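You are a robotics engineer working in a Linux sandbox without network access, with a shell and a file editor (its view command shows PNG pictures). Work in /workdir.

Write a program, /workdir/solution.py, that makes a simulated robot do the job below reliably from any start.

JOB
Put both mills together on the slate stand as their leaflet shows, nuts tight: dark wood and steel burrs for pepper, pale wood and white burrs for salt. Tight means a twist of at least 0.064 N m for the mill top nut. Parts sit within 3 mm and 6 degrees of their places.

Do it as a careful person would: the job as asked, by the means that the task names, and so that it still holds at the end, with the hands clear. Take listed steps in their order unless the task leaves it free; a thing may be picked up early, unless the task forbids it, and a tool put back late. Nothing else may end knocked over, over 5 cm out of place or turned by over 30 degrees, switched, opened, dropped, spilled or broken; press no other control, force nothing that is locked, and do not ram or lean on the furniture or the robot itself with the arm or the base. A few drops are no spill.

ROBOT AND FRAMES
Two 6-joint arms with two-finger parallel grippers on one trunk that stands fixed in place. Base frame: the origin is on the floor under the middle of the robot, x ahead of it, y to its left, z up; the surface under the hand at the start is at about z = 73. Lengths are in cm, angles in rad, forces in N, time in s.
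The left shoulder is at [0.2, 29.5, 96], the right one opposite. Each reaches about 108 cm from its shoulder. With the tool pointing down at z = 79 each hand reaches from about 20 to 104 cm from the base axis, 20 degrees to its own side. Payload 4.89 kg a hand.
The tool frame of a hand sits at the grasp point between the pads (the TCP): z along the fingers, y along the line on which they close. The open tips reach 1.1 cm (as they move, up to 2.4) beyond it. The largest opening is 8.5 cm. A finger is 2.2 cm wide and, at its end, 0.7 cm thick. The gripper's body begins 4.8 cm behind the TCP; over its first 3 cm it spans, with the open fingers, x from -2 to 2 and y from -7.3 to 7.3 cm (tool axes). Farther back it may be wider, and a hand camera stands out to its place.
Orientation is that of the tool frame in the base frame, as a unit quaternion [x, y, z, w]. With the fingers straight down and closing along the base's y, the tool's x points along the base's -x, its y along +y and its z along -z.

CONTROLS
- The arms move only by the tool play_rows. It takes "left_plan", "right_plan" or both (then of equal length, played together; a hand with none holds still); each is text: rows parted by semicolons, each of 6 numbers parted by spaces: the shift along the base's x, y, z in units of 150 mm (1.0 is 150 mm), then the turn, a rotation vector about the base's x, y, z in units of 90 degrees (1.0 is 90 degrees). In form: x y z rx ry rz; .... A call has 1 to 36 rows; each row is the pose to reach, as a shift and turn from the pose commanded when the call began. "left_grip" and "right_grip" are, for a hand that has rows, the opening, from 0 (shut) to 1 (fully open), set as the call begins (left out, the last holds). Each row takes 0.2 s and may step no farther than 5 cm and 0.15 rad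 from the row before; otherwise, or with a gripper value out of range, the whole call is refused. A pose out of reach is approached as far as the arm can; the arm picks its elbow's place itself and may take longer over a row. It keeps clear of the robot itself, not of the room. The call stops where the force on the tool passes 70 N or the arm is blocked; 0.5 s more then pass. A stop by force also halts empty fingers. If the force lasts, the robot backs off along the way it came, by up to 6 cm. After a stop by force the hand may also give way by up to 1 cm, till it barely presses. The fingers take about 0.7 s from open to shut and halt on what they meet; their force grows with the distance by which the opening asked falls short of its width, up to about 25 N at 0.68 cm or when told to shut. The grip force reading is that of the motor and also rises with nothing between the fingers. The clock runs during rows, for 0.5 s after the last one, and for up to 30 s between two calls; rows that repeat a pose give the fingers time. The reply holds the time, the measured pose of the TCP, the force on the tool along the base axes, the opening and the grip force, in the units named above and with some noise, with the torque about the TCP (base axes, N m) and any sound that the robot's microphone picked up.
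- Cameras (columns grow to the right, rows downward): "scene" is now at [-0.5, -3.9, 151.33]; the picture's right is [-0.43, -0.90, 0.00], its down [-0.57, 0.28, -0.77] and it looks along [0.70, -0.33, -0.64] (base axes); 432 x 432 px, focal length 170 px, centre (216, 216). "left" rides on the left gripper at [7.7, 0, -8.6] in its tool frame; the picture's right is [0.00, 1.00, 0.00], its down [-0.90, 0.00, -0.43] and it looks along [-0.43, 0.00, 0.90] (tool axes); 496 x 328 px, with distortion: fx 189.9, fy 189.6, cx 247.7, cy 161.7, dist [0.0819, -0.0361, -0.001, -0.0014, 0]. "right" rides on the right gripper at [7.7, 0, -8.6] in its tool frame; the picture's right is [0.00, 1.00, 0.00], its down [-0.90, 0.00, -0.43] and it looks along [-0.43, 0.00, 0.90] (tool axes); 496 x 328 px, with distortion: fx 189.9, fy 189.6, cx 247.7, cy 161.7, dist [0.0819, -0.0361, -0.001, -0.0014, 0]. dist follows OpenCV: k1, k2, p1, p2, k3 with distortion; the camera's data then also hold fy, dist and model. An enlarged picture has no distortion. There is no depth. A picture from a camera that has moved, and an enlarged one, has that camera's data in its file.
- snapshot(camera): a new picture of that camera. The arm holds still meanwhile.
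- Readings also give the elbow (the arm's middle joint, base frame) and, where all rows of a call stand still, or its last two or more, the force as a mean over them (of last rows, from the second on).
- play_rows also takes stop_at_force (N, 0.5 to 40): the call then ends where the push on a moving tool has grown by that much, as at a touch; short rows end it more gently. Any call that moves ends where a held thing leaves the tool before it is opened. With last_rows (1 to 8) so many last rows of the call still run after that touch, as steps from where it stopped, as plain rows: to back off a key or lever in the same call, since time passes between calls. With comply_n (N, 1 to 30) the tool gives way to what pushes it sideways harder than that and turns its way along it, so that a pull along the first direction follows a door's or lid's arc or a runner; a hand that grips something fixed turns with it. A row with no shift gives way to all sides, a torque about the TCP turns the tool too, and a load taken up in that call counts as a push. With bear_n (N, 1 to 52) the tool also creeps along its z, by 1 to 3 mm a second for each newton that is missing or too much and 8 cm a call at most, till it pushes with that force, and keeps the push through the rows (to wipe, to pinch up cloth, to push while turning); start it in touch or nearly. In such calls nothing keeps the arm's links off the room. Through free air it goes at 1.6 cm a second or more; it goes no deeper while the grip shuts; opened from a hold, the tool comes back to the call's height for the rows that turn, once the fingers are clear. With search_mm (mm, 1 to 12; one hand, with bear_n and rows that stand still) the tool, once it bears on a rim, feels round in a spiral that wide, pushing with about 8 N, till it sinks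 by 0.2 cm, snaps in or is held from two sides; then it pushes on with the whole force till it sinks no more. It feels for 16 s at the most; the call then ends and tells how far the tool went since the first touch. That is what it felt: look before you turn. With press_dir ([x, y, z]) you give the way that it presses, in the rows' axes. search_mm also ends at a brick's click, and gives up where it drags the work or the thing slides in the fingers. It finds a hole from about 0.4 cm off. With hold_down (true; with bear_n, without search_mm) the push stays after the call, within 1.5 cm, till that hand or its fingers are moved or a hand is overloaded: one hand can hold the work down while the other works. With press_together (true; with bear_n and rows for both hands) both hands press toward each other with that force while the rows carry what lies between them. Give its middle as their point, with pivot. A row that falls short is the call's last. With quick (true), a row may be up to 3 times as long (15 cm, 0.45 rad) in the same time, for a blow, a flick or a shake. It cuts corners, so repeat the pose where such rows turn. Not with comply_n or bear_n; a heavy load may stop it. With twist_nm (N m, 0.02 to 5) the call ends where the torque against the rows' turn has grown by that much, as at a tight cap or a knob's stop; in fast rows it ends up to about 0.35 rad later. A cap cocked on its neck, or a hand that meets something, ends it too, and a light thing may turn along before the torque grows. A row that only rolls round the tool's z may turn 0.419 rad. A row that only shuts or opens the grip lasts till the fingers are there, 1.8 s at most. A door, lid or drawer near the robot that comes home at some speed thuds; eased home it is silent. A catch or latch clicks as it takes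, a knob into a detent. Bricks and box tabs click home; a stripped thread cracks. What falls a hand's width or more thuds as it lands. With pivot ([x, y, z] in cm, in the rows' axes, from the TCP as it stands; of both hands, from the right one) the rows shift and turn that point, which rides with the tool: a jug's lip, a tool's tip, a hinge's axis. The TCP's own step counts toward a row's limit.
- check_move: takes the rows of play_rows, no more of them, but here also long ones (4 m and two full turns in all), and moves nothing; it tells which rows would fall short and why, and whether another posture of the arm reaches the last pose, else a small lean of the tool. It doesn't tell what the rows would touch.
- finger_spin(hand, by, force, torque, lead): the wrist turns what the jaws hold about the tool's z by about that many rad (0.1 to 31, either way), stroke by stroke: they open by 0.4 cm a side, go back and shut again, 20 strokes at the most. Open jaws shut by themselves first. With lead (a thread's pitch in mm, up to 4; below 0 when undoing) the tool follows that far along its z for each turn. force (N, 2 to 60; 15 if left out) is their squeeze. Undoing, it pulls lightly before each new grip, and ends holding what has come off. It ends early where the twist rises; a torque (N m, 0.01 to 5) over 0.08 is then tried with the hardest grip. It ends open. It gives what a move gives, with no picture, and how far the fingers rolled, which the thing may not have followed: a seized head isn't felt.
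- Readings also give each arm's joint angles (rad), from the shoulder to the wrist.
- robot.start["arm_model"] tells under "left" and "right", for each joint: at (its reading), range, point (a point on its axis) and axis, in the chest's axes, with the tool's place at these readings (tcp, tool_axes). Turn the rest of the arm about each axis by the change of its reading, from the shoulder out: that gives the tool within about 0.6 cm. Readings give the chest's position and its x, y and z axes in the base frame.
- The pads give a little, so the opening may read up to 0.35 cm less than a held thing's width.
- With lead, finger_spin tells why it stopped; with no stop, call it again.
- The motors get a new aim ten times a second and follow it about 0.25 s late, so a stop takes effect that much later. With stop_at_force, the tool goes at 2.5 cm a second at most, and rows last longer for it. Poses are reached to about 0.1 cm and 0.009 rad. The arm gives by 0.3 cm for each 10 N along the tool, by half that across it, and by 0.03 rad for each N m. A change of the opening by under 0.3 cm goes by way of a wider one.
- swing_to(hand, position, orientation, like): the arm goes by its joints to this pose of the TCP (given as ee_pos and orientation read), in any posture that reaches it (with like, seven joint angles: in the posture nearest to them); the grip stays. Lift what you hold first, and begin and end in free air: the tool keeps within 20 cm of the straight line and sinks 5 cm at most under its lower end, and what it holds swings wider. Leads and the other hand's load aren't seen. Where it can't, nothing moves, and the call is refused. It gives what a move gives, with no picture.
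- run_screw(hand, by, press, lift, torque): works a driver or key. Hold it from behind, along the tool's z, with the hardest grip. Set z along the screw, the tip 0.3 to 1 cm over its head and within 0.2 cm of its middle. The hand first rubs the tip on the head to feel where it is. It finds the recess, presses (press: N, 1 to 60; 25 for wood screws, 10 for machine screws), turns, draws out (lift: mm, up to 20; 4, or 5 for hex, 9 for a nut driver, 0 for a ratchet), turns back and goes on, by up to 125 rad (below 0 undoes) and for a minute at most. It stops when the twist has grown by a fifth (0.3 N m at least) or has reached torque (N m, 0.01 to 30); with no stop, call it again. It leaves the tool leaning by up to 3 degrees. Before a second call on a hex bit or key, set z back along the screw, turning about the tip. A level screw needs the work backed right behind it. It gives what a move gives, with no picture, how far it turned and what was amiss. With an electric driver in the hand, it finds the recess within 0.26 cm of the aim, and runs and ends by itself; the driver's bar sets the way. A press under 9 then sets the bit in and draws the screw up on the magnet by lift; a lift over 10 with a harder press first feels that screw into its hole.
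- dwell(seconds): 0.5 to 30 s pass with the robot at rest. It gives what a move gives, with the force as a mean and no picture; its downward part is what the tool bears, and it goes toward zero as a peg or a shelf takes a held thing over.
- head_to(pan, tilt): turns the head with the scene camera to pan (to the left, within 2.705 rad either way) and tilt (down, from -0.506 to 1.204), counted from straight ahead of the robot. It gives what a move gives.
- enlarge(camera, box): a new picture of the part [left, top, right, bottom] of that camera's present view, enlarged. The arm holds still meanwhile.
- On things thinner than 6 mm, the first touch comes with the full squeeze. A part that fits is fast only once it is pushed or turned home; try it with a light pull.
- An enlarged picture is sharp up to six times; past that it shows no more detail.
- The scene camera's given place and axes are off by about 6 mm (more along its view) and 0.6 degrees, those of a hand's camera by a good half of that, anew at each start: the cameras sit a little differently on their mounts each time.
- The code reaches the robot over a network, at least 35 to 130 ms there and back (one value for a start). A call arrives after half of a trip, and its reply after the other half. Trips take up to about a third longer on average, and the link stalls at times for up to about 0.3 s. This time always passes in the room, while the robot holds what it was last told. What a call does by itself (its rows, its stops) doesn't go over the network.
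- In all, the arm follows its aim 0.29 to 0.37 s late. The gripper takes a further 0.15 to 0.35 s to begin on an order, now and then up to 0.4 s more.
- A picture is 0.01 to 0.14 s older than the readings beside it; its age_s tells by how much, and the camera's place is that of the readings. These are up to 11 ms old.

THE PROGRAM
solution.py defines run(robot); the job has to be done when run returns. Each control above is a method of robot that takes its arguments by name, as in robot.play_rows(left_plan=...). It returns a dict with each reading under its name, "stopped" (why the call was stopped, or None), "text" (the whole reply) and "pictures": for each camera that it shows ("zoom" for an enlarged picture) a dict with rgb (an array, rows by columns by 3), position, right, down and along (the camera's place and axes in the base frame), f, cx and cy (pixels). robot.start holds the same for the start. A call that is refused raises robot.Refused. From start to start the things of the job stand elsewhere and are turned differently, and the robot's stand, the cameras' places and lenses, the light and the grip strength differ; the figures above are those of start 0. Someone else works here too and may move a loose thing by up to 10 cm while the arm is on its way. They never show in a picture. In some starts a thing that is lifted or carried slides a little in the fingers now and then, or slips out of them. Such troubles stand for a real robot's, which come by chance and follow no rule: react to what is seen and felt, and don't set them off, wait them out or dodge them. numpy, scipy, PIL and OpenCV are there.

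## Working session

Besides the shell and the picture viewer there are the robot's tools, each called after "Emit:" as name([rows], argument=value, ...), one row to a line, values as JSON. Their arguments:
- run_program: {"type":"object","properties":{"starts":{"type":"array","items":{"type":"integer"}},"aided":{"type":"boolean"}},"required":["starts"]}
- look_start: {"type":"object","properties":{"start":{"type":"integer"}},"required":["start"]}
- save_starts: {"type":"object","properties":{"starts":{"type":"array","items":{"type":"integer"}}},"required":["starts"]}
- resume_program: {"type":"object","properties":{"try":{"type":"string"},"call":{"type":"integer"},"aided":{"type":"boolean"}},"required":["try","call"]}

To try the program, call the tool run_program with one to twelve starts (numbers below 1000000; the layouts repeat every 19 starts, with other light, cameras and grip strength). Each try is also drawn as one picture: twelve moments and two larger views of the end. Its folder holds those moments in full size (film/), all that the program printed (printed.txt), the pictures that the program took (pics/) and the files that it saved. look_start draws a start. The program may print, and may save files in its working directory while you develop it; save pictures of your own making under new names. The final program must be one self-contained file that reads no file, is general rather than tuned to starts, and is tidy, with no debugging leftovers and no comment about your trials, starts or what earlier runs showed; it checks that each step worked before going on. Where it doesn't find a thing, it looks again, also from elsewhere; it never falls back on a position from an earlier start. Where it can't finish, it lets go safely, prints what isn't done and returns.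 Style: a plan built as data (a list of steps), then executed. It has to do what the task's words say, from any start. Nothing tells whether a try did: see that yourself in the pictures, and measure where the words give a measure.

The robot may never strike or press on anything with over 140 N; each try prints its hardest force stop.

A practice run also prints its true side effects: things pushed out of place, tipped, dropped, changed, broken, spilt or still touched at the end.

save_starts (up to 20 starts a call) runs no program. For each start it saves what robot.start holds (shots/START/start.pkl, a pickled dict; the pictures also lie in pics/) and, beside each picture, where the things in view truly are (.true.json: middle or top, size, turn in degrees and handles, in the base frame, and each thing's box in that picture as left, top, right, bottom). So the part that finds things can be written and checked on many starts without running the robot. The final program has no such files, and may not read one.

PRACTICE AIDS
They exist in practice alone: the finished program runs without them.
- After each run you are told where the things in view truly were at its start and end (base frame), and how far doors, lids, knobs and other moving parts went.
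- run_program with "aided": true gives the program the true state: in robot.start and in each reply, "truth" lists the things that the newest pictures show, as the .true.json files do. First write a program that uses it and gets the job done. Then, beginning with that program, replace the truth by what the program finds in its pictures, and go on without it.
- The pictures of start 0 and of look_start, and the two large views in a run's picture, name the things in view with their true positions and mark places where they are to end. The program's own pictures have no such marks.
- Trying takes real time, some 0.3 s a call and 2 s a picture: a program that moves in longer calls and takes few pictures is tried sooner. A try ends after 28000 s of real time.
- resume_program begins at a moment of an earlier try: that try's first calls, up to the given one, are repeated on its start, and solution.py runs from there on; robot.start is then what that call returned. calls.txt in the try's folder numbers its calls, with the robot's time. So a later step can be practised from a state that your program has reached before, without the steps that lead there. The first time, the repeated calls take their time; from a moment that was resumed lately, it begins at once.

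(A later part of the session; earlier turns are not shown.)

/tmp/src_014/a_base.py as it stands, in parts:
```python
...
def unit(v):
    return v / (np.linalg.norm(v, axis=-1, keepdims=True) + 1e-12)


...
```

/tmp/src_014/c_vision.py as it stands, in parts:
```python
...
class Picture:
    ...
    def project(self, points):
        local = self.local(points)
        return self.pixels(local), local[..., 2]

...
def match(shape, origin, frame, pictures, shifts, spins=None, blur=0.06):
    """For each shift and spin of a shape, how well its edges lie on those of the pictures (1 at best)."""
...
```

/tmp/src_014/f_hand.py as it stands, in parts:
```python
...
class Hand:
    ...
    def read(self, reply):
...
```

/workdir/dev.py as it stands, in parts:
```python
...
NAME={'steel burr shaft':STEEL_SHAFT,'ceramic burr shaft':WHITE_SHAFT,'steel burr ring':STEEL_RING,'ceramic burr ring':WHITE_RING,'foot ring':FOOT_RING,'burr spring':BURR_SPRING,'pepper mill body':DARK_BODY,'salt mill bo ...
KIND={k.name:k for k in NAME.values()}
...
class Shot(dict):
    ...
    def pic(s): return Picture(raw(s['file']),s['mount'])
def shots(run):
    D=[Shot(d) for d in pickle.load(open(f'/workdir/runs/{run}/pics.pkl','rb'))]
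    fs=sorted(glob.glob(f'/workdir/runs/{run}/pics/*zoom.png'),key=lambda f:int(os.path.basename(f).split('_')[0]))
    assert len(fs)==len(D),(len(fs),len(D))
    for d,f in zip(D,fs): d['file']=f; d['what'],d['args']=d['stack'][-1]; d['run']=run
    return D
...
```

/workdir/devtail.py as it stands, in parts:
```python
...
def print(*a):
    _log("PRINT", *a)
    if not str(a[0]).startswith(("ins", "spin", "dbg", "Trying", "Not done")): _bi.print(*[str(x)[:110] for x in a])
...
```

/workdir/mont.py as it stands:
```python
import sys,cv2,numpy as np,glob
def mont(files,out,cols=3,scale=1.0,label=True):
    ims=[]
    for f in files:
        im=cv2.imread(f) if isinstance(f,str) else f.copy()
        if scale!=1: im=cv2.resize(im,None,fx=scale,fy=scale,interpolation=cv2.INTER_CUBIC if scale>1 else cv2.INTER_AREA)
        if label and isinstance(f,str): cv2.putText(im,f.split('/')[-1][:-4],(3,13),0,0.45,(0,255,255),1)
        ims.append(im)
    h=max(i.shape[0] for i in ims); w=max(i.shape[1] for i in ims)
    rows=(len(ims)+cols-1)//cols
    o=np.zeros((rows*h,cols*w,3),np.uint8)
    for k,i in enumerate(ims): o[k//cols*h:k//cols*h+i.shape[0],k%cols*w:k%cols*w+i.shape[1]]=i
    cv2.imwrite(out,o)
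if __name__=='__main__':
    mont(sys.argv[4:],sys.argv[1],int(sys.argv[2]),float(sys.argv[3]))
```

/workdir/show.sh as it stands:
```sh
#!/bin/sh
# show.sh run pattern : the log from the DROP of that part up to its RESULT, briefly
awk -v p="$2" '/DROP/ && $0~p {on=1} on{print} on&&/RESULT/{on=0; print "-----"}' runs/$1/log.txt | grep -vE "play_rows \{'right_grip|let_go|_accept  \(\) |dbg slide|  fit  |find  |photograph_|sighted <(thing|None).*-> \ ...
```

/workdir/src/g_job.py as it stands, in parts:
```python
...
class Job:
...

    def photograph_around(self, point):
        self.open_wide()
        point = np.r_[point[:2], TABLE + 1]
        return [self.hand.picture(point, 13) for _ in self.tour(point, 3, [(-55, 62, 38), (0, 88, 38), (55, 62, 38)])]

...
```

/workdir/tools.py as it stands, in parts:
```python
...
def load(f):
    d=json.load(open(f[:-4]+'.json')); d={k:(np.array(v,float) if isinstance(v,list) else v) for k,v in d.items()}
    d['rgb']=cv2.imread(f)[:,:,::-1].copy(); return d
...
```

```bash
cd /workdir && export OMP_NUM_THREADS=1 && cat > t27.py <<'E'
# table of the drops of a stress run, with the true resting state; saves drops.pkl
from dev import *
R=[]
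for run in sorted(os.path.basename(p) for p in glob.glob(f'/workdir/runs/{sys.argv[1]}_start*')):
    L=open(f'/workdir/runs/{run}/log.txt').read().split('\n'); D=shots(run)
    for i,l in enumerate(L):
        m=re.match(r'\[(\d+) t(\d+)\] PRINT Trying again: the (.*) slipped',l)
        if not m: continue
        call=int(m[1]); k=KIND[m[3]]; res=next((x for x in L[i:] if 'RESULT' in x),'- - -').split()[-2:]
        forced=any('DROP' in x for x in L[max(i-4,0):i])
        before=[d for d in D if d.call<call][-1]; after=[d for d in D if d.call>call and d.what=='photograph_around'][:3]
        old=[t for d in D if d.call<call for t in d.truth or [] if NAME.get(t['name']) is k]
        later=[d for d in D if d.call>call]
        new=[t for d in later[:45] for t in d.truth or [] if NAME.get(t['name']) is k and not any(np.linalg.norm(np.subtract(t['centre'],o['centre']))<0.25 for o in old)]
        first,last=(new[0],[t for t in new if np.linalg.norm(np.subtract(t['centre'],new[0]['centre']))<9][:3][-1]) if new else (None,None)
        print(run[4:],call,k.name,'forced' if forced else 'REAL',res,*((first['centre'],first['tilt'],'' if first['centre']==last['centre'] else last['centre']) if new else ('?',)))
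        R.append(dict(run=run,call=call,kind=k.name,truth=first,ok=res[0],files=[d.file for d in after]))
pickle.dump(R,open(f'/workdir/drops{sys.argv[1]}.pkl','wb'))
E
python t27.py 015 | sort -k3,5
```

```text
start39 219 dark body forced ['True', '116'] [61.3, -2.4, 76.8] 0 
start43 294 dark body forced ['True', '130'] [64.8, -1.6, 75.5] 91 
start45 255 dark head forced ['False', '681'] [58.3, -0.2, 74.7] 180 
start54 417 foot ring REAL ['True', '594'] [57.2, -27.1, 75.3] 44 
start54 686 foot ring REAL ['True', '594'] [52.9, -10.5, 73.8] 0 
start38 81 foot ring forced ['False', '688'] [60.6, -18.0, 75.2] 39 
start40 386 foot ring forced ['True', '203'] [59.7, -23.8, 73.8] 180 
start41 383 foot ring forced ['True', '181'] [53.8, -40.2, 73.8] 0 
start42 444 foot ring forced ['True', '120'] [63.8, -12.7, 73.8] 0 
start45 523 foot ring forced ['False', '383'] [48.7, -43.2, 75.5] 126 
start46 76 foot ring forced ['True', '159'] [67.6, -13.9, 74.7] 24 
start47 77 foot ring forced ['True', '147'] [50.9, -46.2, 73.8] 0 
start49 629 foot ring forced ['True', '161'] [49.2, -33.4, 73.8] 0 
start49 78 foot ring forced ['True', '146'] [49.6, -34.6, 73.8] 0 
start54 445 foot ring forced ['True', '594'] [57.2, -27.1, 75.3] 44 
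start40 620 pale body forced ['True', '133'] [53.5, -35.8, 75.5] 91 
start49 250 pale body forced ['True', '134'] [63.5, -32.7, 75.4] 91 
start54 215 pale body forced ['True', '129'] [47.3, -45.9, 76.8] 0 
start49 332 pale head forced ['False', '667'] [45.6, -37.7, 74.7] 180 
start54 332 pale head forced ['True', '112'] [40.3, -55.4, 74.7] 0 
start39 167 spring forced ['True', '117'] [52.7, -14.0, 74.1] 0 
start40 568 spring forced ['True', '141'] [76.7, 0.7, 74.1] 0 
start43 214 spring forced ['True', '206'] [71.9, -15.8, 75.7] 0 
start45 155 spring forced ['True', '134'] [51.8, -42.5, 73.6] 90 
start47 192 spring forced ['True', '204'] [67.0, -12.4, 73.6] 90 
start49 196 spring forced ['True', '140'] [61.8, -40.4, 74.1] 0 
start42 231 steel burr ring forced ['True', '174'] [62.3, -29.2, 73.6] 0 
start43 133 steel burr ring forced ['True', '186'] [57.8, -3.0, 73.6] 180 
start40 101 steel burr shaft forced ['False', '723'] [74.2, -24.6, 75.9] 83 
start41 97 steel burr shaft forced ['False', '680'] [80.4, -24.7, 75.1] 79 
start42 112 steel burr shaft forced ['True', '205'] [78.3, -11.6, 73.7] 93 
start46 140 steel burr shaft forced ['False', '674'] [69.2, -18.2, 74.7] 82 
start48 428 steel burr shaft forced ['False', '685'] [65.8, -15.7, 73.7] 93 
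start49 690 steel burr shaft REAL ['True', '165'] [58.6, -16.0, 73.7] 93 
start54 765 steel burr shaft forced ['False', '828'] [70.0, -34.0, 75.3] 93 
start40 672 top bearing forced ['True', '143'] [76.2, -12.0, 73.8] 0 
start43 346 top bearing forced ['True', '126'] [44.6, -18.5, 73.8] 0 
start54 274 top bearing forced ['True', '130'] [61.5, 3.4, 73.8] 180 
start39 342 top nut forced ['True', '324'] [56.4, -12.8, 74.0] 90 
start42 385 top nut forced ['True', '275'] [57.4, -28.0, 73.8] 0 
start43 431 top nut forced ['True', '304'] [43.2, -23.0, 73.8] 0 
start47 347 top nut forced ['True', '286'] [48.9, -23.0, 73.8] 180 
start40 485 white burr ring forced ['True', '187'] [70.7, -46.3, 73.6] 0 
start54 124 white burr ring forced ['True', '125'] [51.6, -37.4, 73.6] 0 
start39 423 white burr shaft forced ['False', '659'] [77.4, -28.5, 75.1] 85 
start41 463 white burr shaft forced ['False', '674'] [78.8, -37.6, 75.3] 102 
start42 500 white burr shaft forced ['True', '501'] [85.0, -28.8, 75.0] 80 
start43 534 white burr shaft forced ['True', '583'] [74.8, -20.9, 74.5] 101 
start46 425 white burr shaft forced ['True', '676'] [76.0, -33.3, 75.1] 78 
start47 432 white burr shaft forced ['False', '576'] [62.6, -28.8, 73.7] 93 
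start48 104 white burr shaft forced ['False', '720'] [72.5, -32.7, 76.2] 69 
```

```bash
cd /workdir && pip list 2>/dev/null | tail -n +3 | tr -s ' ' | tr '\n' ';' | cut -c1-600; for s in 39 40 41 42 43 46 47 48 49 54; do echo "== $s"; ./show.sh 015_start$s "shaft" 400 | grep -E "DROP|Trying|inspect.*shaft|choose ->| ins |RESULT|LOST|seated|STOP" | grep -v "stop_at_force': 5" | sed -E 's/inspect <[a-z ]+\[[^>]*> \(, ?\) ->/insp/; s/burr shaft//g; s/PRINT //; s/Trying again: the//' | awk '/ ins /{n++; l=$0; next} {if(n){print n"x "l; n=0} print}' | cut -c1-150 | head -14; done
```

```text
== 39
[419 t1000] DROP white  pose[ 76.03 -28.57 90.39][-0. 25.]
[423 t1008]  white  slipped out of the fingers.
[437 t1046] insp <white  [56.03 -6.05 73.67] z-0.06> 
[442 t1056] insp <white  [55.11 -2.41 73.67] z-0.06> 
[447 t1069] insp <white  [ 69.33 -55.41 73.67] z-0.06> 
[452 t1083] insp <white  [53.82 -6.06 73.67] z-0.06> 
[456 t1091] insp <white  [52.78 -4.21 73.67] z-0.06> 
[485 t1169] insp <white  [ 77.66 -13.42 74.68] z0.01> 
[485 t1169]  fingers cannot get at the white .
[504 t1214] insp <white  [ 73.46 -12.25 73.67] z-0.06> 
[510 t1227] insp <white  [98.65 6.44 73.67] z-0.06> 
[515 t1234] insp <white  [96.66 4.9 73.67] z-0.06> 
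[520 t1254] insp <white  [ 73.46 -22.3 73.67] z-0.06> 
[525 t1269] insp <white  [ 61.24 -23.25 76.07] z-0.06> 
== 40
[97 t176] DROP steel  pose[ 80.98 -22.34 90.76][ 0. -0.]
[101 t183]  steel  slipped out of the fingers.
[115 t220] insp <steel  [85.35 0.97 73.67] z-0.06> 
[121 t232] insp <steel  [82.74 -1.97 73.67] z-0.06> 
[126 t248] insp <steel  [ 72.11 -25.41 76.22] z-0.12> 
[126 t248]  fingers cannot get at the steel .
[143 t288] insp <steel  [77.71 -2.61 73.67] z-0.06> 
[148 t304] insp <steel  [ 72.28 -25.45 76.07] z-0.06> 
[148 t304] choose -> (G[c6.5 <steel  [ 72.28 -25.45 76.07] z-0.06> pose[ 75.11 -24.37 78.21][21. 35.] pitch-58], True) 
1x [165 t344] ins steel  -1 rise 0.0 left -0.18 False [ -6. -58.] 0 0 0.0
[167 t347] seated <steel  [ 71.34 -21. 82.15] z1.00> -1
[172 t357] dbg seated steel  [-0.62 -0.48 0.88] 0.04 2.6
[172 t357] seated -> False 
[172 t357]  steel  is not in its place.
== 41
[94 t156] DROP steel  pose[ 78.72 -27.39 95.49][ 0. 27.]
[97 t162]  steel  slipped out of the fingers.
[112 t204] insp <steel  [ 76.17 -41.52 74.53] z0.03> 
[112 t204]  fingers cannot get at the steel .
[131 t248] insp <steel  [ 47.14 -33.3 73.67] z-0.06> 
[138 t261] insp <steel  [ 50.46 -34.52 73.67] z-0.06> 
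[142 t275] insp <steel  [ 72.62 -24.18 76.07] z-0.06> 
[147 t285] insp <steel  [ 73.05 -28.69 75.22] z-0.00> 
[147 t285]  fingers cannot get at the steel .
[165 t332] insp <steel  [ 75.41 -45.61 75.27] z-0.06> 
[165 t332] choose -> (G[c3.5 <steel  [ 75.41 -45.61 75.27] z-0.06> pose[ 75.63 -43.49 77.32][-96. -5.] pitch88], False) 
[172 t353]  fingers missed the steel .
[190 t396] insp <steel  [ 74.02 -18.53 73.67] z-0.06> 
[194 t406] insp <steel  [ 73.83 -16.77 73.67] z-0.06> 
== 42
[109 t182] DROP steel  pose[ 84.47 -17.61 93.38][-0. -0.]
[112 t188]  steel  slipped out of the fingers.
[129 t231] insp <steel  [ 78.03 -11.93 73.67] z-0.06> 
[129 t231] choose -> (G[c2.7 <steel  [ 78.03 -11.93 73.67] z-0.06> pose[77.01 -9.61 75.84][-66. -20.] pitch73], True) 
1x [153 t284] ins steel  -1 rise 0.0 left 0.25 True [88. 74.] 0 0 0.0
[155 t287] seated <steel  [ 73. -19.44 82.15] z1.00> -1
[160 t301] dbg seated steel  [0.03 0. 0.5 ] 0.47 0.5
[160 t301] seated -> False 
[160 t301]  steel  is not in its place.
[162 t304] choose -> (G[c0.7 <steel  [ 73.03 -19.44 82.65] z1.00> pose[ 72.94 -19.52 85.74][30. 0.] pitch-0], True) 
2x [186 t354] ins steel  -1 rise 0.0 left 0.1 True [30. -0.] 0 0 0.19198621771937624
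[188 t357] seated <steel  [ 73. -19.44 82.15] z1.00> -1
[191 t362] seated -> True 
[191 t362] RESULT fit the steel  of the pepper mill True True 205
== 43
[530 t1295] DROP white  pose[ 70.48 -27.61 89.75][ 0. -0.]
[534 t1303]  white  slipped out of the fingers.
[551 t1346] insp <white  [72.09 -7.81 73.67] z-0.06> 
[557 t1362] insp <white  [ 51.38 -53.09 73.67] z-0.06> 
[562 t1372] insp <white  [ 48.68 -51.83 73.67] z-0.06> 
[567 t1383] insp <white  [ 51.64 -49.17 73.67] z-0.06> 
[572 t1404] insp <white  [ 67.81 -14.17 75.27] z-0.06> 
[572 t1404] choose -> (G[c3.9 <white  [ 67.81 -14.17 75.27] z-0.06> pose[ 68.24 -16.67 77.44][-80. 20.] pitch-73], True) 
[580 t1430]  fingers missed the white .
[597 t1475] insp <white  [59.02 14.16 73.67] z-0.06> 
[603 t1491] insp <white  [ 68.82 -35.4 74.48] z0.01> 
[603 t1491]  fingers cannot get at the white .
[621 t1544] insp <white  [ 62.01 -16.4 76.07] z-0.06> 
[626 t1558] insp <white  [ 55.09 -30.58 75.38] z-0.00> 
== 46
[137 t247] DROP steel  pose[ 72.59 -23.16 92.96][0. 0.]
[140 t252]  steel  slipped out of the fingers.
[160 t304] insp <steel  [54.85 5.77 73.67] z-0.06> 
[171 t336] insp <steel  [ 73.86 -38.24 75.27] z-0.06> 
[171 t336]  fingers cannot get at the steel .
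[188 t380] insp <steel  [ 69.17 -16.35 73.67] z-0.06> 
[205 t418] insp <steel  [ 69.36 -17.82 74.22] z-0.00> 
[205 t418] choose -> (G[c3.0 <foot ring [ 67.68 -13.95 74.69] z0.92> pose[ 67.78 -13.87 76.64][39. 25.] pitch48], False) 
[221 t458] play_rows {'stop_at_force': 4} [44.78, -9.99, 75.94] w 5.05 gf 31.4 f [-0.5, -0.1, -0.9] m [-0.04, 0.05, 0.0] STOP13 
[229 t474] choose -> (G[c1.7 <steel  [ 69.36 -17.82 74.22] z-0.00> pose[ 67.74 -15.5 76.08][125. 15.] pitch-75], True) 
[233 t482]  steel  is no longer where it was.
[256 t542] insp <steel  [ 62.33 -36.68 76.07] z-0.06> 
[260 t551] insp <steel  [ 58.64 -29.92 76.55] z0.01> 
[260 t551] choose -> (G[c2.8 <steel  [ 58.64 -29.92 76.55] z0.01> pose[ 58.62 -26.14 78.44][90. 15.] pitch-75], True) 
== 47
[429 t1068] DROP white  pose[ 64.74 -36.49 97.32][0. 0.]
[432 t1076]  white  slipped out of the fingers.
[445 t1117] insp <white  [ 62.48 -28.77 73.67] z-0.06> 
[445 t1117]  fingers cannot get at the white .
[469 t1176] insp <white  [ 62.49 -28.76 73.67] z-0.06> 
[469 t1176]  fingers cannot get at the white .
[484 t1214] insp <white  [ 62.49 -28.73 73.67] z-0.06> 
[484 t1214]  fingers cannot get at the white .
[500 t1257] insp <white  [ 62.53 -28.78 73.67] z-0.06> 
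[500 t1257]  fingers cannot get at the white .
[515 t1294] insp <white  [ 62.49 -28.71 73.67] z-0.06> 
[515 t1294]  fingers cannot get at the white .
[530 t1334] insp <white  [ 62.62 -28.71 73.67] z-0.06> 
[530 t1334]  fingers cannot get at the white .
== 48
[100 t170] DROP white  pose[ 67.09 -34.08 91.8 ][ 0. -0.]
[104 t177]  white  slipped out of the fingers.
[120 t214] insp <white  [52.71 -9.85 73.67] z-0.06> 
[125 t226] insp <white  [ 60.69 -59.7 73.67] z-0.06> 
[129 t236] insp <white  [ 73.7 -41.19 73.67] z-0.06> 
[129 t236]  fingers cannot get at the white .
[144 t271] insp <white  [ 77.76 -50.95 73.67] z-0.06> 
[149 t287] insp <white  [ 65.29 -24.41 76.07] z-0.06> 
[154 t298] insp <white  [ 60.36 -38.33 75.39] z-0.01> 
[154 t298]  fingers cannot get at the white .
[171 t338] insp <white  [ 62.79 -15.28 73.67] z-0.06> 
[176 t348] insp <white  [ 64.91 -12.53 73.67] z-0.06> 
[180 t360] insp <white  [ 64.77 -20.31 76.07] z-0.06> 
[185 t370] insp <white  [ 66.63 -22.62 76.07] z-0.06> 
== 49
== 54
[761 t1571] DROP steel  pose[ 70.55 -26.05 93.42][-0. -0.]
[765 t1578]  steel  slipped out of the fingers.
[783 t1623] insp <steel  [ 69.8 -36.71 73.67] z-0.06> 
[783 t1623]  fingers cannot get at the steel .
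[800 t1666] insp <steel  [ 69.69 -35.7 73.67] z-0.06> 
[800 t1666]  fingers cannot get at the steel .
[817 t1709] insp <steel  [ 70.28 -35.65 73.67] z-0.06> 
[817 t1709]  fingers cannot get at the steel .
[833 t1748] insp <steel  [ 49.95 -13.08 73.67] z-0.06> 
[840 t1766] insp <steel  [ 70.08 -36.8 74.56] z-0.00> 
[840 t1766]  fingers cannot get at the steel .
[858 t1810] insp <steel  [ 72.68 -19.04 73.67] z-0.06> 
[864 t1822] insp <steel  [ 68.83 -18.65 73.19] z0.00> 
[864 t1822]  fingers cannot get at the steel .
```

```bash
cd /workdir && cat mont.py && python - <<'E'
from dev import *
R=[r for r in pickle.load(open('drops015.pkl','rb')) if 'shaft' in r['kind']]
ims=[]
for r in R:
    D=[d for d in shots(r['run']) if d.file in r['files']]; c=np.array(r['truth']['centre'])
    p=max((d.pic() for d in D),key=lambda p:unit(p.eye-c)[2]); u,z=p.project(c); h=int(9*p.f/z)
    M=np.float32([[150/h,0,150-u[0]*150/h],[0,150/h,150-u[1]*150/h]]); im=cv2.warpAffine(p.rgb[:,:,::-1],M,(300,300))
    cv2.putText(im,f"{r['run'][9:]} {r['call']} {r['ok']}",(4,14),0,0.5,(0,0,255),1); ims.append(im)
ims+=[ims[0]*0]*(-len(ims)%5)
cv2.imwrite('/tmp/a.png',np.vstack([np.hstack(ims[i:i+5]) for i in range(0,len(ims),5)])); print(p.size)
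E
```

```text
import sys,cv2,numpy as np,glob
def mont(files,out,cols=3,scale=1.0,label=True):
    ims=[]
    for f in files:
        im=cv2.imread(f) if isinstance(f,str) else f.copy()
        if scale!=1: im=cv2.resize(im,None,fx=scale,fy=scale,interpolation=cv2.INTER_CUBIC if scale>1 else cv2.INTER_AREA)
        if label and isinstance(f,str): cv2.putText(im,f.split('/')[-1][:-4],(3,13),0,0.45,(0,255,255),1)
        ims.append(im)
    h=max(i.shape[0] for i in ims); w=max(i.shape[1] for i in ims)
    rows=(len(ims)+cols-1)//cols
    o=np.zeros((rows*h,cols*w,3),np.uint8)
    for k,i in enumerate(ims): o[k//cols*h:k//cols*h+i.shape[0],k%cols*w:k%cols*w+i.shape[1]]=i
    cv2.imwrite(out,o)
if __name__=='__main__':
    mont(sys.argv[4:],sys.argv[1],int(sys.argv[2]),float(sys.argv[3]))
[496 324]
```

View /tmp/a.png

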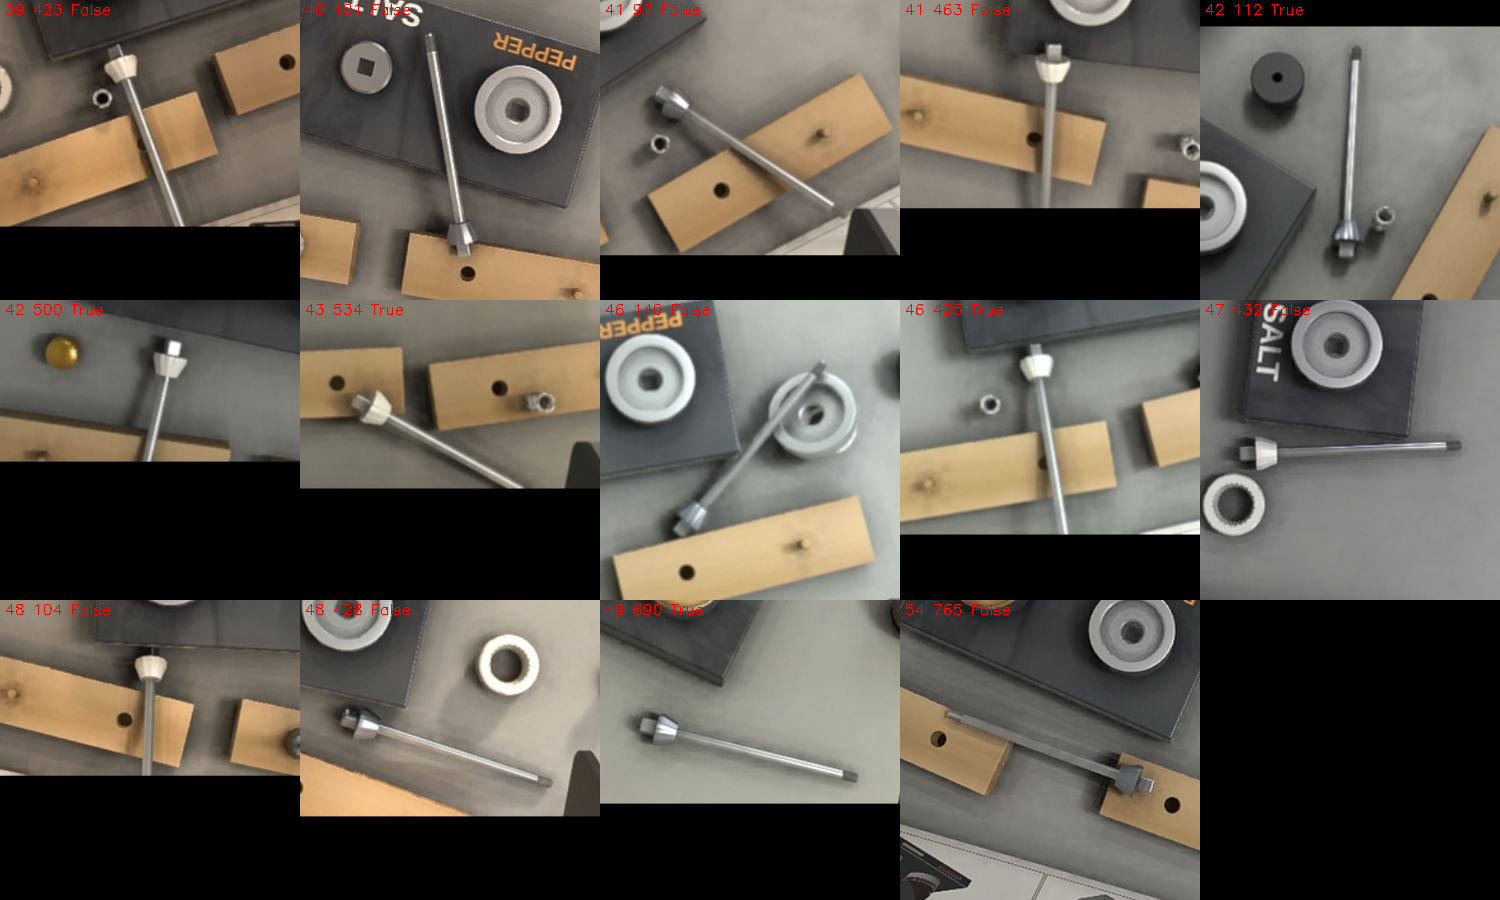

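```bash
cd /workdir && ls && wc -l src/*.py && cat build.sh && cat src/a_base.py src/b_shapes.py
```

```text
__pycache__
bench0.pkl
bench1.pkl
bench11.pkl
bench13.pkl
bench15.pkl
bench16.pkl
bench18.pkl
bench2.pkl
bench3.pkl
bench4.pkl
bench5.pkl
bench6.pkl
bench7.pkl
bench9.pkl
build.sh
dev.py
devtail.py
drops015.pkl
e1.py
e2.py
e3.py
e4.py
e5.py
e6.py
e7.py
e8.py
layouts.py
lib0.py
mont.py
mounts.pkl
pics
runs
shots
show.sh
sol_012.py
sol_014.py
sol_015.py
solution.py
src
start0
stress.py
t1.py
t10.py
t11.py
t12.py
t13.py
t14.py
t15.py
t16.py
t17.py
t18.py
t19.py
t2.py
t20.py
t21.py
t22.py
t23.py
t24.py
t25.py
t26.py
t27.py
t3.py
t4.py
t5.py
t5b.py
t6.py
t7.py
t8.py
t9.py
tools.py
   53 src/a_base.py
  209 src/b_shapes.py
  227 src/c_vision.py
  406 src/d_scene.py
  257 src/e_reach.py
   96 src/f_hand.py
  416 src/g_job.py
 1664 total
#!/bin/sh
# build.sh [dev [extra]]
cd /workdir; cat src/*.py > solution.py
[ "$1" = dev ] && cat devtail.py $2 >> solution.py
python -m py_compile solution.py && wc -l solution.py
"""Put the pepper mill and the salt mill together on their slate stand.

Lengths are in cm and angles in rad, in the robot's base frame.
"""
import contextlib
import itertools
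from dataclasses import dataclass

import cv2
import numpy as np
from scipy.optimize import least_squares
from scipy.spatial.transform import Rotation

TABLE = 73.0
UP = np.array([0.0, 0.0, 1.0])
rad = np.radians


class Stuck(Exception):
    """A step cannot go on as planned."""


class Lost(Exception):
    """Trying again would not help."""


def turn(axis, angle):
    return Rotation.from_rotvec(np.asarray(axis, float) * angle).as_matrix()


def unit(v):
    return v / (np.linalg.norm(v, axis=-1, keepdims=True) + 1e-12)


def heading(yaw):
    return np.array([np.cos(yaw), np.sin(yaw), 0.0])


def wrap(angle, period=2 * np.pi):
    return (angle + period / 2) % period - period / 2


def angle_between(a, b):
    return float(np.arccos(np.clip(unit(a) @ unit(b), -1, 1)))


def flat_distance(a, b):
    return float(np.hypot(a[0] - b[0], a[1] - b[1]))


def grid(*axes):
    return np.stack(np.meshgrid(*axes, indexing="ij"), -1).reshape(-1, len(axes))


# ---------------------------------------------------------------- shapes

class Turned:
    """A part with an axis. Its outline has rows (radius, height, edge strength) and runs
    outward along the bottom, up the outside and back over the top."""

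    CELL = 0.02
    speckled = False

    def __init__(self, *outline, barrels=None):
        rows = np.array(outline, float)
        self.r, self.z, self.strength = rows.T
        self.radius, self.height = self.r.max(), self.z.max()
        self.views = {}
        self.barrels = barrels or [(self.radius, 0, self.height)]
        self.side = np.roll(rows[:, :2], -1, 0) - rows[:, :2]
        self.normal = unit(self.side[:, ::-1] * [1, -1])
        outer = (np.maximum(self.normal[:, 0], np.roll(self.normal[:, 0], 1)) > 0.05) & (self.z > 0)
        self.against_ground = np.where(outer, 1.0, self.strength)
        solid = np.zeros((int(self.height / self.CELL) + 9, int(self.radius / self.CELL) + 5), np.uint8)
        corners = np.round(rows[:, :2] / self.CELL).astype(np.int32) + [0, 4]
        cv2.fillPoly(solid, [corners], 1)
        self.solid = cv2.erode(solid, np.ones((5, 5), np.uint8)).astype(bool)

    def _frame(self, origin, frame, eye):
        """Axes with z along the part and x toward the eye, and the eye in these axes."""
        axis = frame[:, 2]
        offset = eye - origin
        across = unit(offset - (offset @ axis) * axis + 1e-6 * frame[:, 0])
        axes = np.array([across, axis[[1, 2, 0]] * across[[2, 0, 1]] - axis[[2, 0, 1]] * across[[1, 2, 0]], axis])
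        return axes, axes @ offset

    def _unhidden(self, points, eye):
        reach = np.hypot(2 * self.radius, self.height)
        steps = 0.05 + reach * np.linspace(0, 1, 36) ** 1.6
        probe = points[:, None] + unit(eye - points)[:, None] * steps[:, None]
        row = np.clip(probe[..., 2] / self.CELL + 4.5, 0, self.solid.shape[0] - 1).astype(int)
        col = np.clip(np.hypot(probe[..., 0], probe[..., 1]) / self.CELL + 0.5, 0, self.solid.shape[1] - 1).astype(int)
        return ~self.solid[row, col].any(1)

    def _facing(self, cos, eye):
        return self.normal[:, :1] * (eye[0] * cos - self.r[:, None]) + self.normal[:, 1:] * (eye[2] - self.z[:, None])

    def edges(self, origin, frame, eye, count=40):
        """The rims and the silhouette as the eye sees them: points, length vectors and strengths."""
        axes, eye = self._frame(origin, frame, eye)
        view = round(np.arctan2(eye[0], eye[2]) * 50), round(np.log(np.linalg.norm(eye)) * 8), count
        if view not in self.views:
            eye = np.exp(view[1] / 8) * turn((0, 1, 0), view[0] / 50)[:, 2]
            self.views[view] = [np.float32(values) for values in self._edges(eye, count)]
        points, along, strengths = self.views[view]
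        return origin + points @ axes, along @ axes, strengths

    def _edges(self, eye, count):
        phi = (np.arange(count) + 0.5) * 2 * np.pi / count
        front = self._facing(np.cos(phi), eye) > 0
        before = np.roll(front, 1, 0)
        strength = np.where(front != before, self.against_ground[:, None], self.strength[:, None] * front)
        strength[self.r == 0] = 0
        i, k = np.nonzero(strength)
        points = [np.c_[self.r[i] * np.cos(phi[k]), self.r[i] * np.sin(phi[k]), self.z[i]]]
        along = [np.c_[-np.sin(phi[k]), np.cos(phi[k]), 0 * k] * (self.r[i] * 2 * np.pi / count)[:, None]]
        strengths = [strength[i, k]]
        for j, ((nr, nz), (dr, dz)) in enumerate(zip(self.normal, self.side)):
            if nr < 0.05:
                continue
            cos = (self.r[j] - nz * (eye[2] - self.z[j]) / nr) / max(eye[0], 1e-6)
            if abs(cos) < 1:
                n = int(np.ceil(np.hypot(dr, dz) * count / 12))
                share = (np.arange(n) + 0.5) / n
                for sin in np.sqrt(1 - cos ** 2) * np.array([1, -1]):
                    r = self.r[j] + dr * share
                    points.append(np.c_[r * cos, r * sin, self.z[j] + dz * share])
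                    along.append(np.tile(np.array([dr * cos, dr * sin, dz]) / n, (n, 1)))
                    strengths.append(np.ones(n))
        points, along, strengths = map(np.concatenate, (points, along, strengths))
        seen = self._unhidden(points, eye)
        return points[seen], along[seen], strengths[seen]

    def surface(self, origin, frame, eye, count=24):
        """Points of the faces that the eye sees, with their normals and the areas they show."""
        axes, eye = self._frame(origin, frame, eye)
        phi = (np.arange(count) + 0.5) * 2 * np.pi / count
        length = np.linalg.norm(self.side, axis=1)
        pieces = np.ceil(length / 0.4).astype(int)
        j = np.repeat(np.arange(len(pieces)), pieces)
        share = np.concatenate([(np.arange(n) + 0.5) / n for n in pieces])
        r, z = self.r[j] + self.side[j, 0] * share, self.z[j] + self.side[j, 1] * share
        ring = np.c_[np.cos(phi), np.sin(phi), 0 * phi]
        points = (r[:, None, None] * ring + z[:, None, None] * UP).reshape(-1, 3)
        normals = (self.normal[j, 0, None, None] * ring + self.normal[j, 1, None, None] * UP).reshape(-1, 3)
        area = np.repeat(r * length[j] / pieces[j], count) * (normals * unit(eye - points)).sum(1)
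        seen = (area > 0) & self._unhidden(points, eye)
        return origin + points[seen] @ axes, normals[seen] @ axes, area[seen]

    def distance(self, points):
        """From points in the part's own axes to the barrels (radius, bottom, top) that enclose it."""
        out, gaps = np.hypot(points[..., 0], points[..., 1]), []
        for radius, low, high in self.barrels:
            a, b = out - radius, np.abs(points[..., 2] - (low + high) / 2) - (high - low) / 2
            gaps.append(np.hypot(a.clip(0), b.clip(0)) + np.maximum(a, b).clip(None, 0))
        return np.min(gaps, 0)

    def hull(self, shrink=0.0):
        """Points all over these barrels."""
        points = []
        for radius, low, high in self.barrels:
            angles = np.linspace(0, 2 * np.pi, int(4 + 4 * radius), endpoint=False)
            for z in np.linspace(low + shrink, high - shrink, int(2 + (high - low) / 1.5)):
                points += [max(radius - shrink, 0) * heading(a) + z * UP for a in angles]
        return np.array(points)

    def drop(self, axis):
        """How far the part reaches below the middle of its bottom when its axis points this way."""
        return float(np.max(self.r * np.hypot(axis[0], axis[1]) - self.z * axis[2]))


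class Coil(Turned):
    """A spring. It has no clean edges, so it is known by speckle inside its outline and calm outside."""

    speckled = True

    def __init__(self, radius, height):
        super().__init__((0, 0, 0), (radius, 0, 0), (radius, height, 0), (0, height, 0))
        self.layers = [(Turned((0, 0, 0), (radius + grow, 0, 0), (radius + grow, height + 2 * grow, 0),
                               (0, height + 2 * grow, 0)), grow, share)
                       for grow, share in ((-0.32, 0.3), (-0.12, 0.7), (0.16, -0.6), (0.34, -0.4))]
        for layer, _, _ in self.layers:
            layer.against_ground[:] = 1

    def _edges(self, eye, count):
        outlines = []
        for layer, grow, share in self.layers:
            points, along, _ = layer._edges(eye + grow * UP, count)
            strength = share * (2 * np.pi * self.radius + 2 * self.height) / np.linalg.norm(along, axis=1).sum()
            outlines.append((points - grow * UP, along, np.full(len(points), strength)))
        return tuple(map(np.concatenate, zip(*outlines)))


class Outline:
    """Straight edges, as chains of corners in the thing's own axes, and the blocks (lists of planes) it fills."""

    speckled = False

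    def __init__(self, *chains, blocks=(), step=0.4):
        points, along = [], []
        for chain in chains:
            for a, b in itertools.pairwise(np.array(chain, float)):
                n = int(np.ceil(np.linalg.norm(b - a) / step))
                points.append(a + np.outer((np.arange(n) + 0.5) / n, b - a))
                along.append(np.tile((b - a) / n, (n, 1)))
        self.points, self.along = np.concatenate(points), np.concatenate(along)
        self.blocks = [np.array(planes, float) for planes in blocks]
        self.radius, self.height = np.hypot(*self.points[:, :2].T).max(), self.points[:, 2].max()

    def edges(self, origin, frame, eye, count=None):
        return origin + self.points @ frame.T, self.along @ frame.T, np.ones(len(self.points))

    def hull(self):
        return np.r_[self.points, self.points * (1, 1, 0)]

    def distance(self, points):
        return np.min([(points @ planes[:, :3].T - planes[:, 3]).max(-1) for planes in self.blocks], 0)


def box(length, width, height, x=0.0):
    return [(1, 0, 0, x + length / 2), (-1, 0, 0, length / 2 - x), (0, 1, 0, width / 2), (0, -1, 0, width / 2),
            (0, 0, 1, height)]


def rectangle(length, width, z=0.0, x=0.0):
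    return [(x + a * length / 2, b * width / 2, z) for a, b in ((1, 1), (-1, 1), (-1, -1), (1, -1), (1, 1))]


def circle(radius, z=0.0, x=0.0):
    return [(x + radius * np.cos(a), radius * np.sin(a), z) for a in np.linspace(0, 2 * np.pi, 33)]


FOOT = Turned((1.6, 0, 1), (2.5, 0, 0.5), (2.5, 1.55, 1), (1.87, 1.55, 1), (1.85, 1.0, 0.4), (0.68, 1.0, 1),
              (0.66, 0.8, 1), (1.55, 0.8, 0.4))
SHAFT = Turned((0, 0, 0), (0.45, 0, 0), (0.45, 1.0, 0), (1.0, 1.0, 0.3), (0.63, 2.1, 0.6), (0.3, 2.1, 0.3),
               (0.3, 13.1, 0), (0.15, 13.3, 0), (0, 13.3, 0), barrels=[(0.55, 0, 1), (1, 1, 2.1), (0.3, 2.1, 13.3)])
RING = Turned((1.3, 0, 1), (1.8, 0, 0.5), (1.8, 1.2, 1), (1.2, 1.2, 1), (1.1, 0.6, 0))
SPRING = Coil(0.57, 2.2)
BODY = Turned((1.9, 0, 1), (2.5, 0, 0.5), (2.5, 1.0, 0), (2.15, 1.5, 0), (2.38, 2.2, 0), (2.15, 3.4, 0), (2.0, 4.5, 0),
              (2.15, 5.8, 0), (2.38, 7.0, 0), (2.38, 7.6, 1), (1.35, 7.6, 1), (1.3, 1.0, 0.5), (1.9, 1.0, 0.3))
BEARING = Turned((0.65, 0, 0.6), (1.22, 0, 0.6), (1.22, 0.8, 0.3), (1.6, 0.8, 0.6), (1.6, 1.7, 0.7), (0.35, 1.7, 1),
                 (0.35, 0.4, 0.3))
HEAD = Turned((1.7, 0, 1), (2.15, 0, 0.5), (2.1, 0.5, 0), (2.43, 1.4, 0), (2.35, 2.3, 0), (1.8, 3.0, 0),
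              (1.25, 3.4, 0.4), (0.35, 3.4, 1), (0.35, 1.4, 0.5), (0.7, 1.0, 0.4), (1.7, 1.0, 0.3))
NUT = Turned((0.33, 0, 1), (0.97, 0, 0.5), (0.97, 1.25, 0), (0.7, 1.5, 0), (0, 1.6, 0), (0, 1.0, 0), (0.3, 1.0, 0))


BOSS_X, STAND_TOP, BOSS_TOP, HOLDER_TOP, HOLE_X = 4.6, 2.4, 3.2, 1.6, 3.5
SOCKET = Outline(rectangle(0.88, 0.88), step=0.11)
BOSS = Outline(rectangle(0.88, 0.88), circle(1.42), step=0.22)
STAND_PLAN = Outline(rectangle(18.4, 9.6), *(circle(1.5, 0, x)[::-1] for x in (-BOSS_X, BOSS_X)))
STAND = Outline(rectangle(18.36, 9.56, STAND_TOP - 0.05),
                blocks=[box(18.4, 9.6, STAND_TOP), box(3, 3, BOSS_TOP, BOSS_X), box(3, 3, BOSS_TOP, -BOSS_X)])
BARE_STAND = Outline(rectangle(18.36, 9.56, STAND_TOP - 0.05), *(circle(1.45, BOSS_TOP, x) for x in (-BOSS_X, BOSS_X)))
HOLDER_PLAN = Outline(rectangle(15, 4))
HOLDER = Outline(rectangle(15, 4, HOLDER_TOP), blocks=[box(15, 4, HOLDER_TOP), box(0.6, 0.6, 3, -HOLE_X)])
LEAFLET_PLAN = Outline([(0, -21, 0), (0, 21, 0)], [(0, 27, 0), (0, 21.3, 0)], [(0, -21.3, 0), (0, -27, 0)])
LEAFLET = Outline([(12, -21, 21.5), (0, -21, 0.58), (0, 21, 0.58), (12, 21, 21.5)], step=0.8,
                  blocks=[[(-0.867, 0, 0.498, 0.4), (-1, 0, 0, 0.1), (0, 1, 0, 21.1), (0, -1, 0, 21.1), (0, 0, 1, 27),
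                           (1, 0, 0, 30)]])
WALL = Outline([(-25, 0, 0), (25, 0, 0)], blocks=[[(0, 1, 0, 0.05)]])
```

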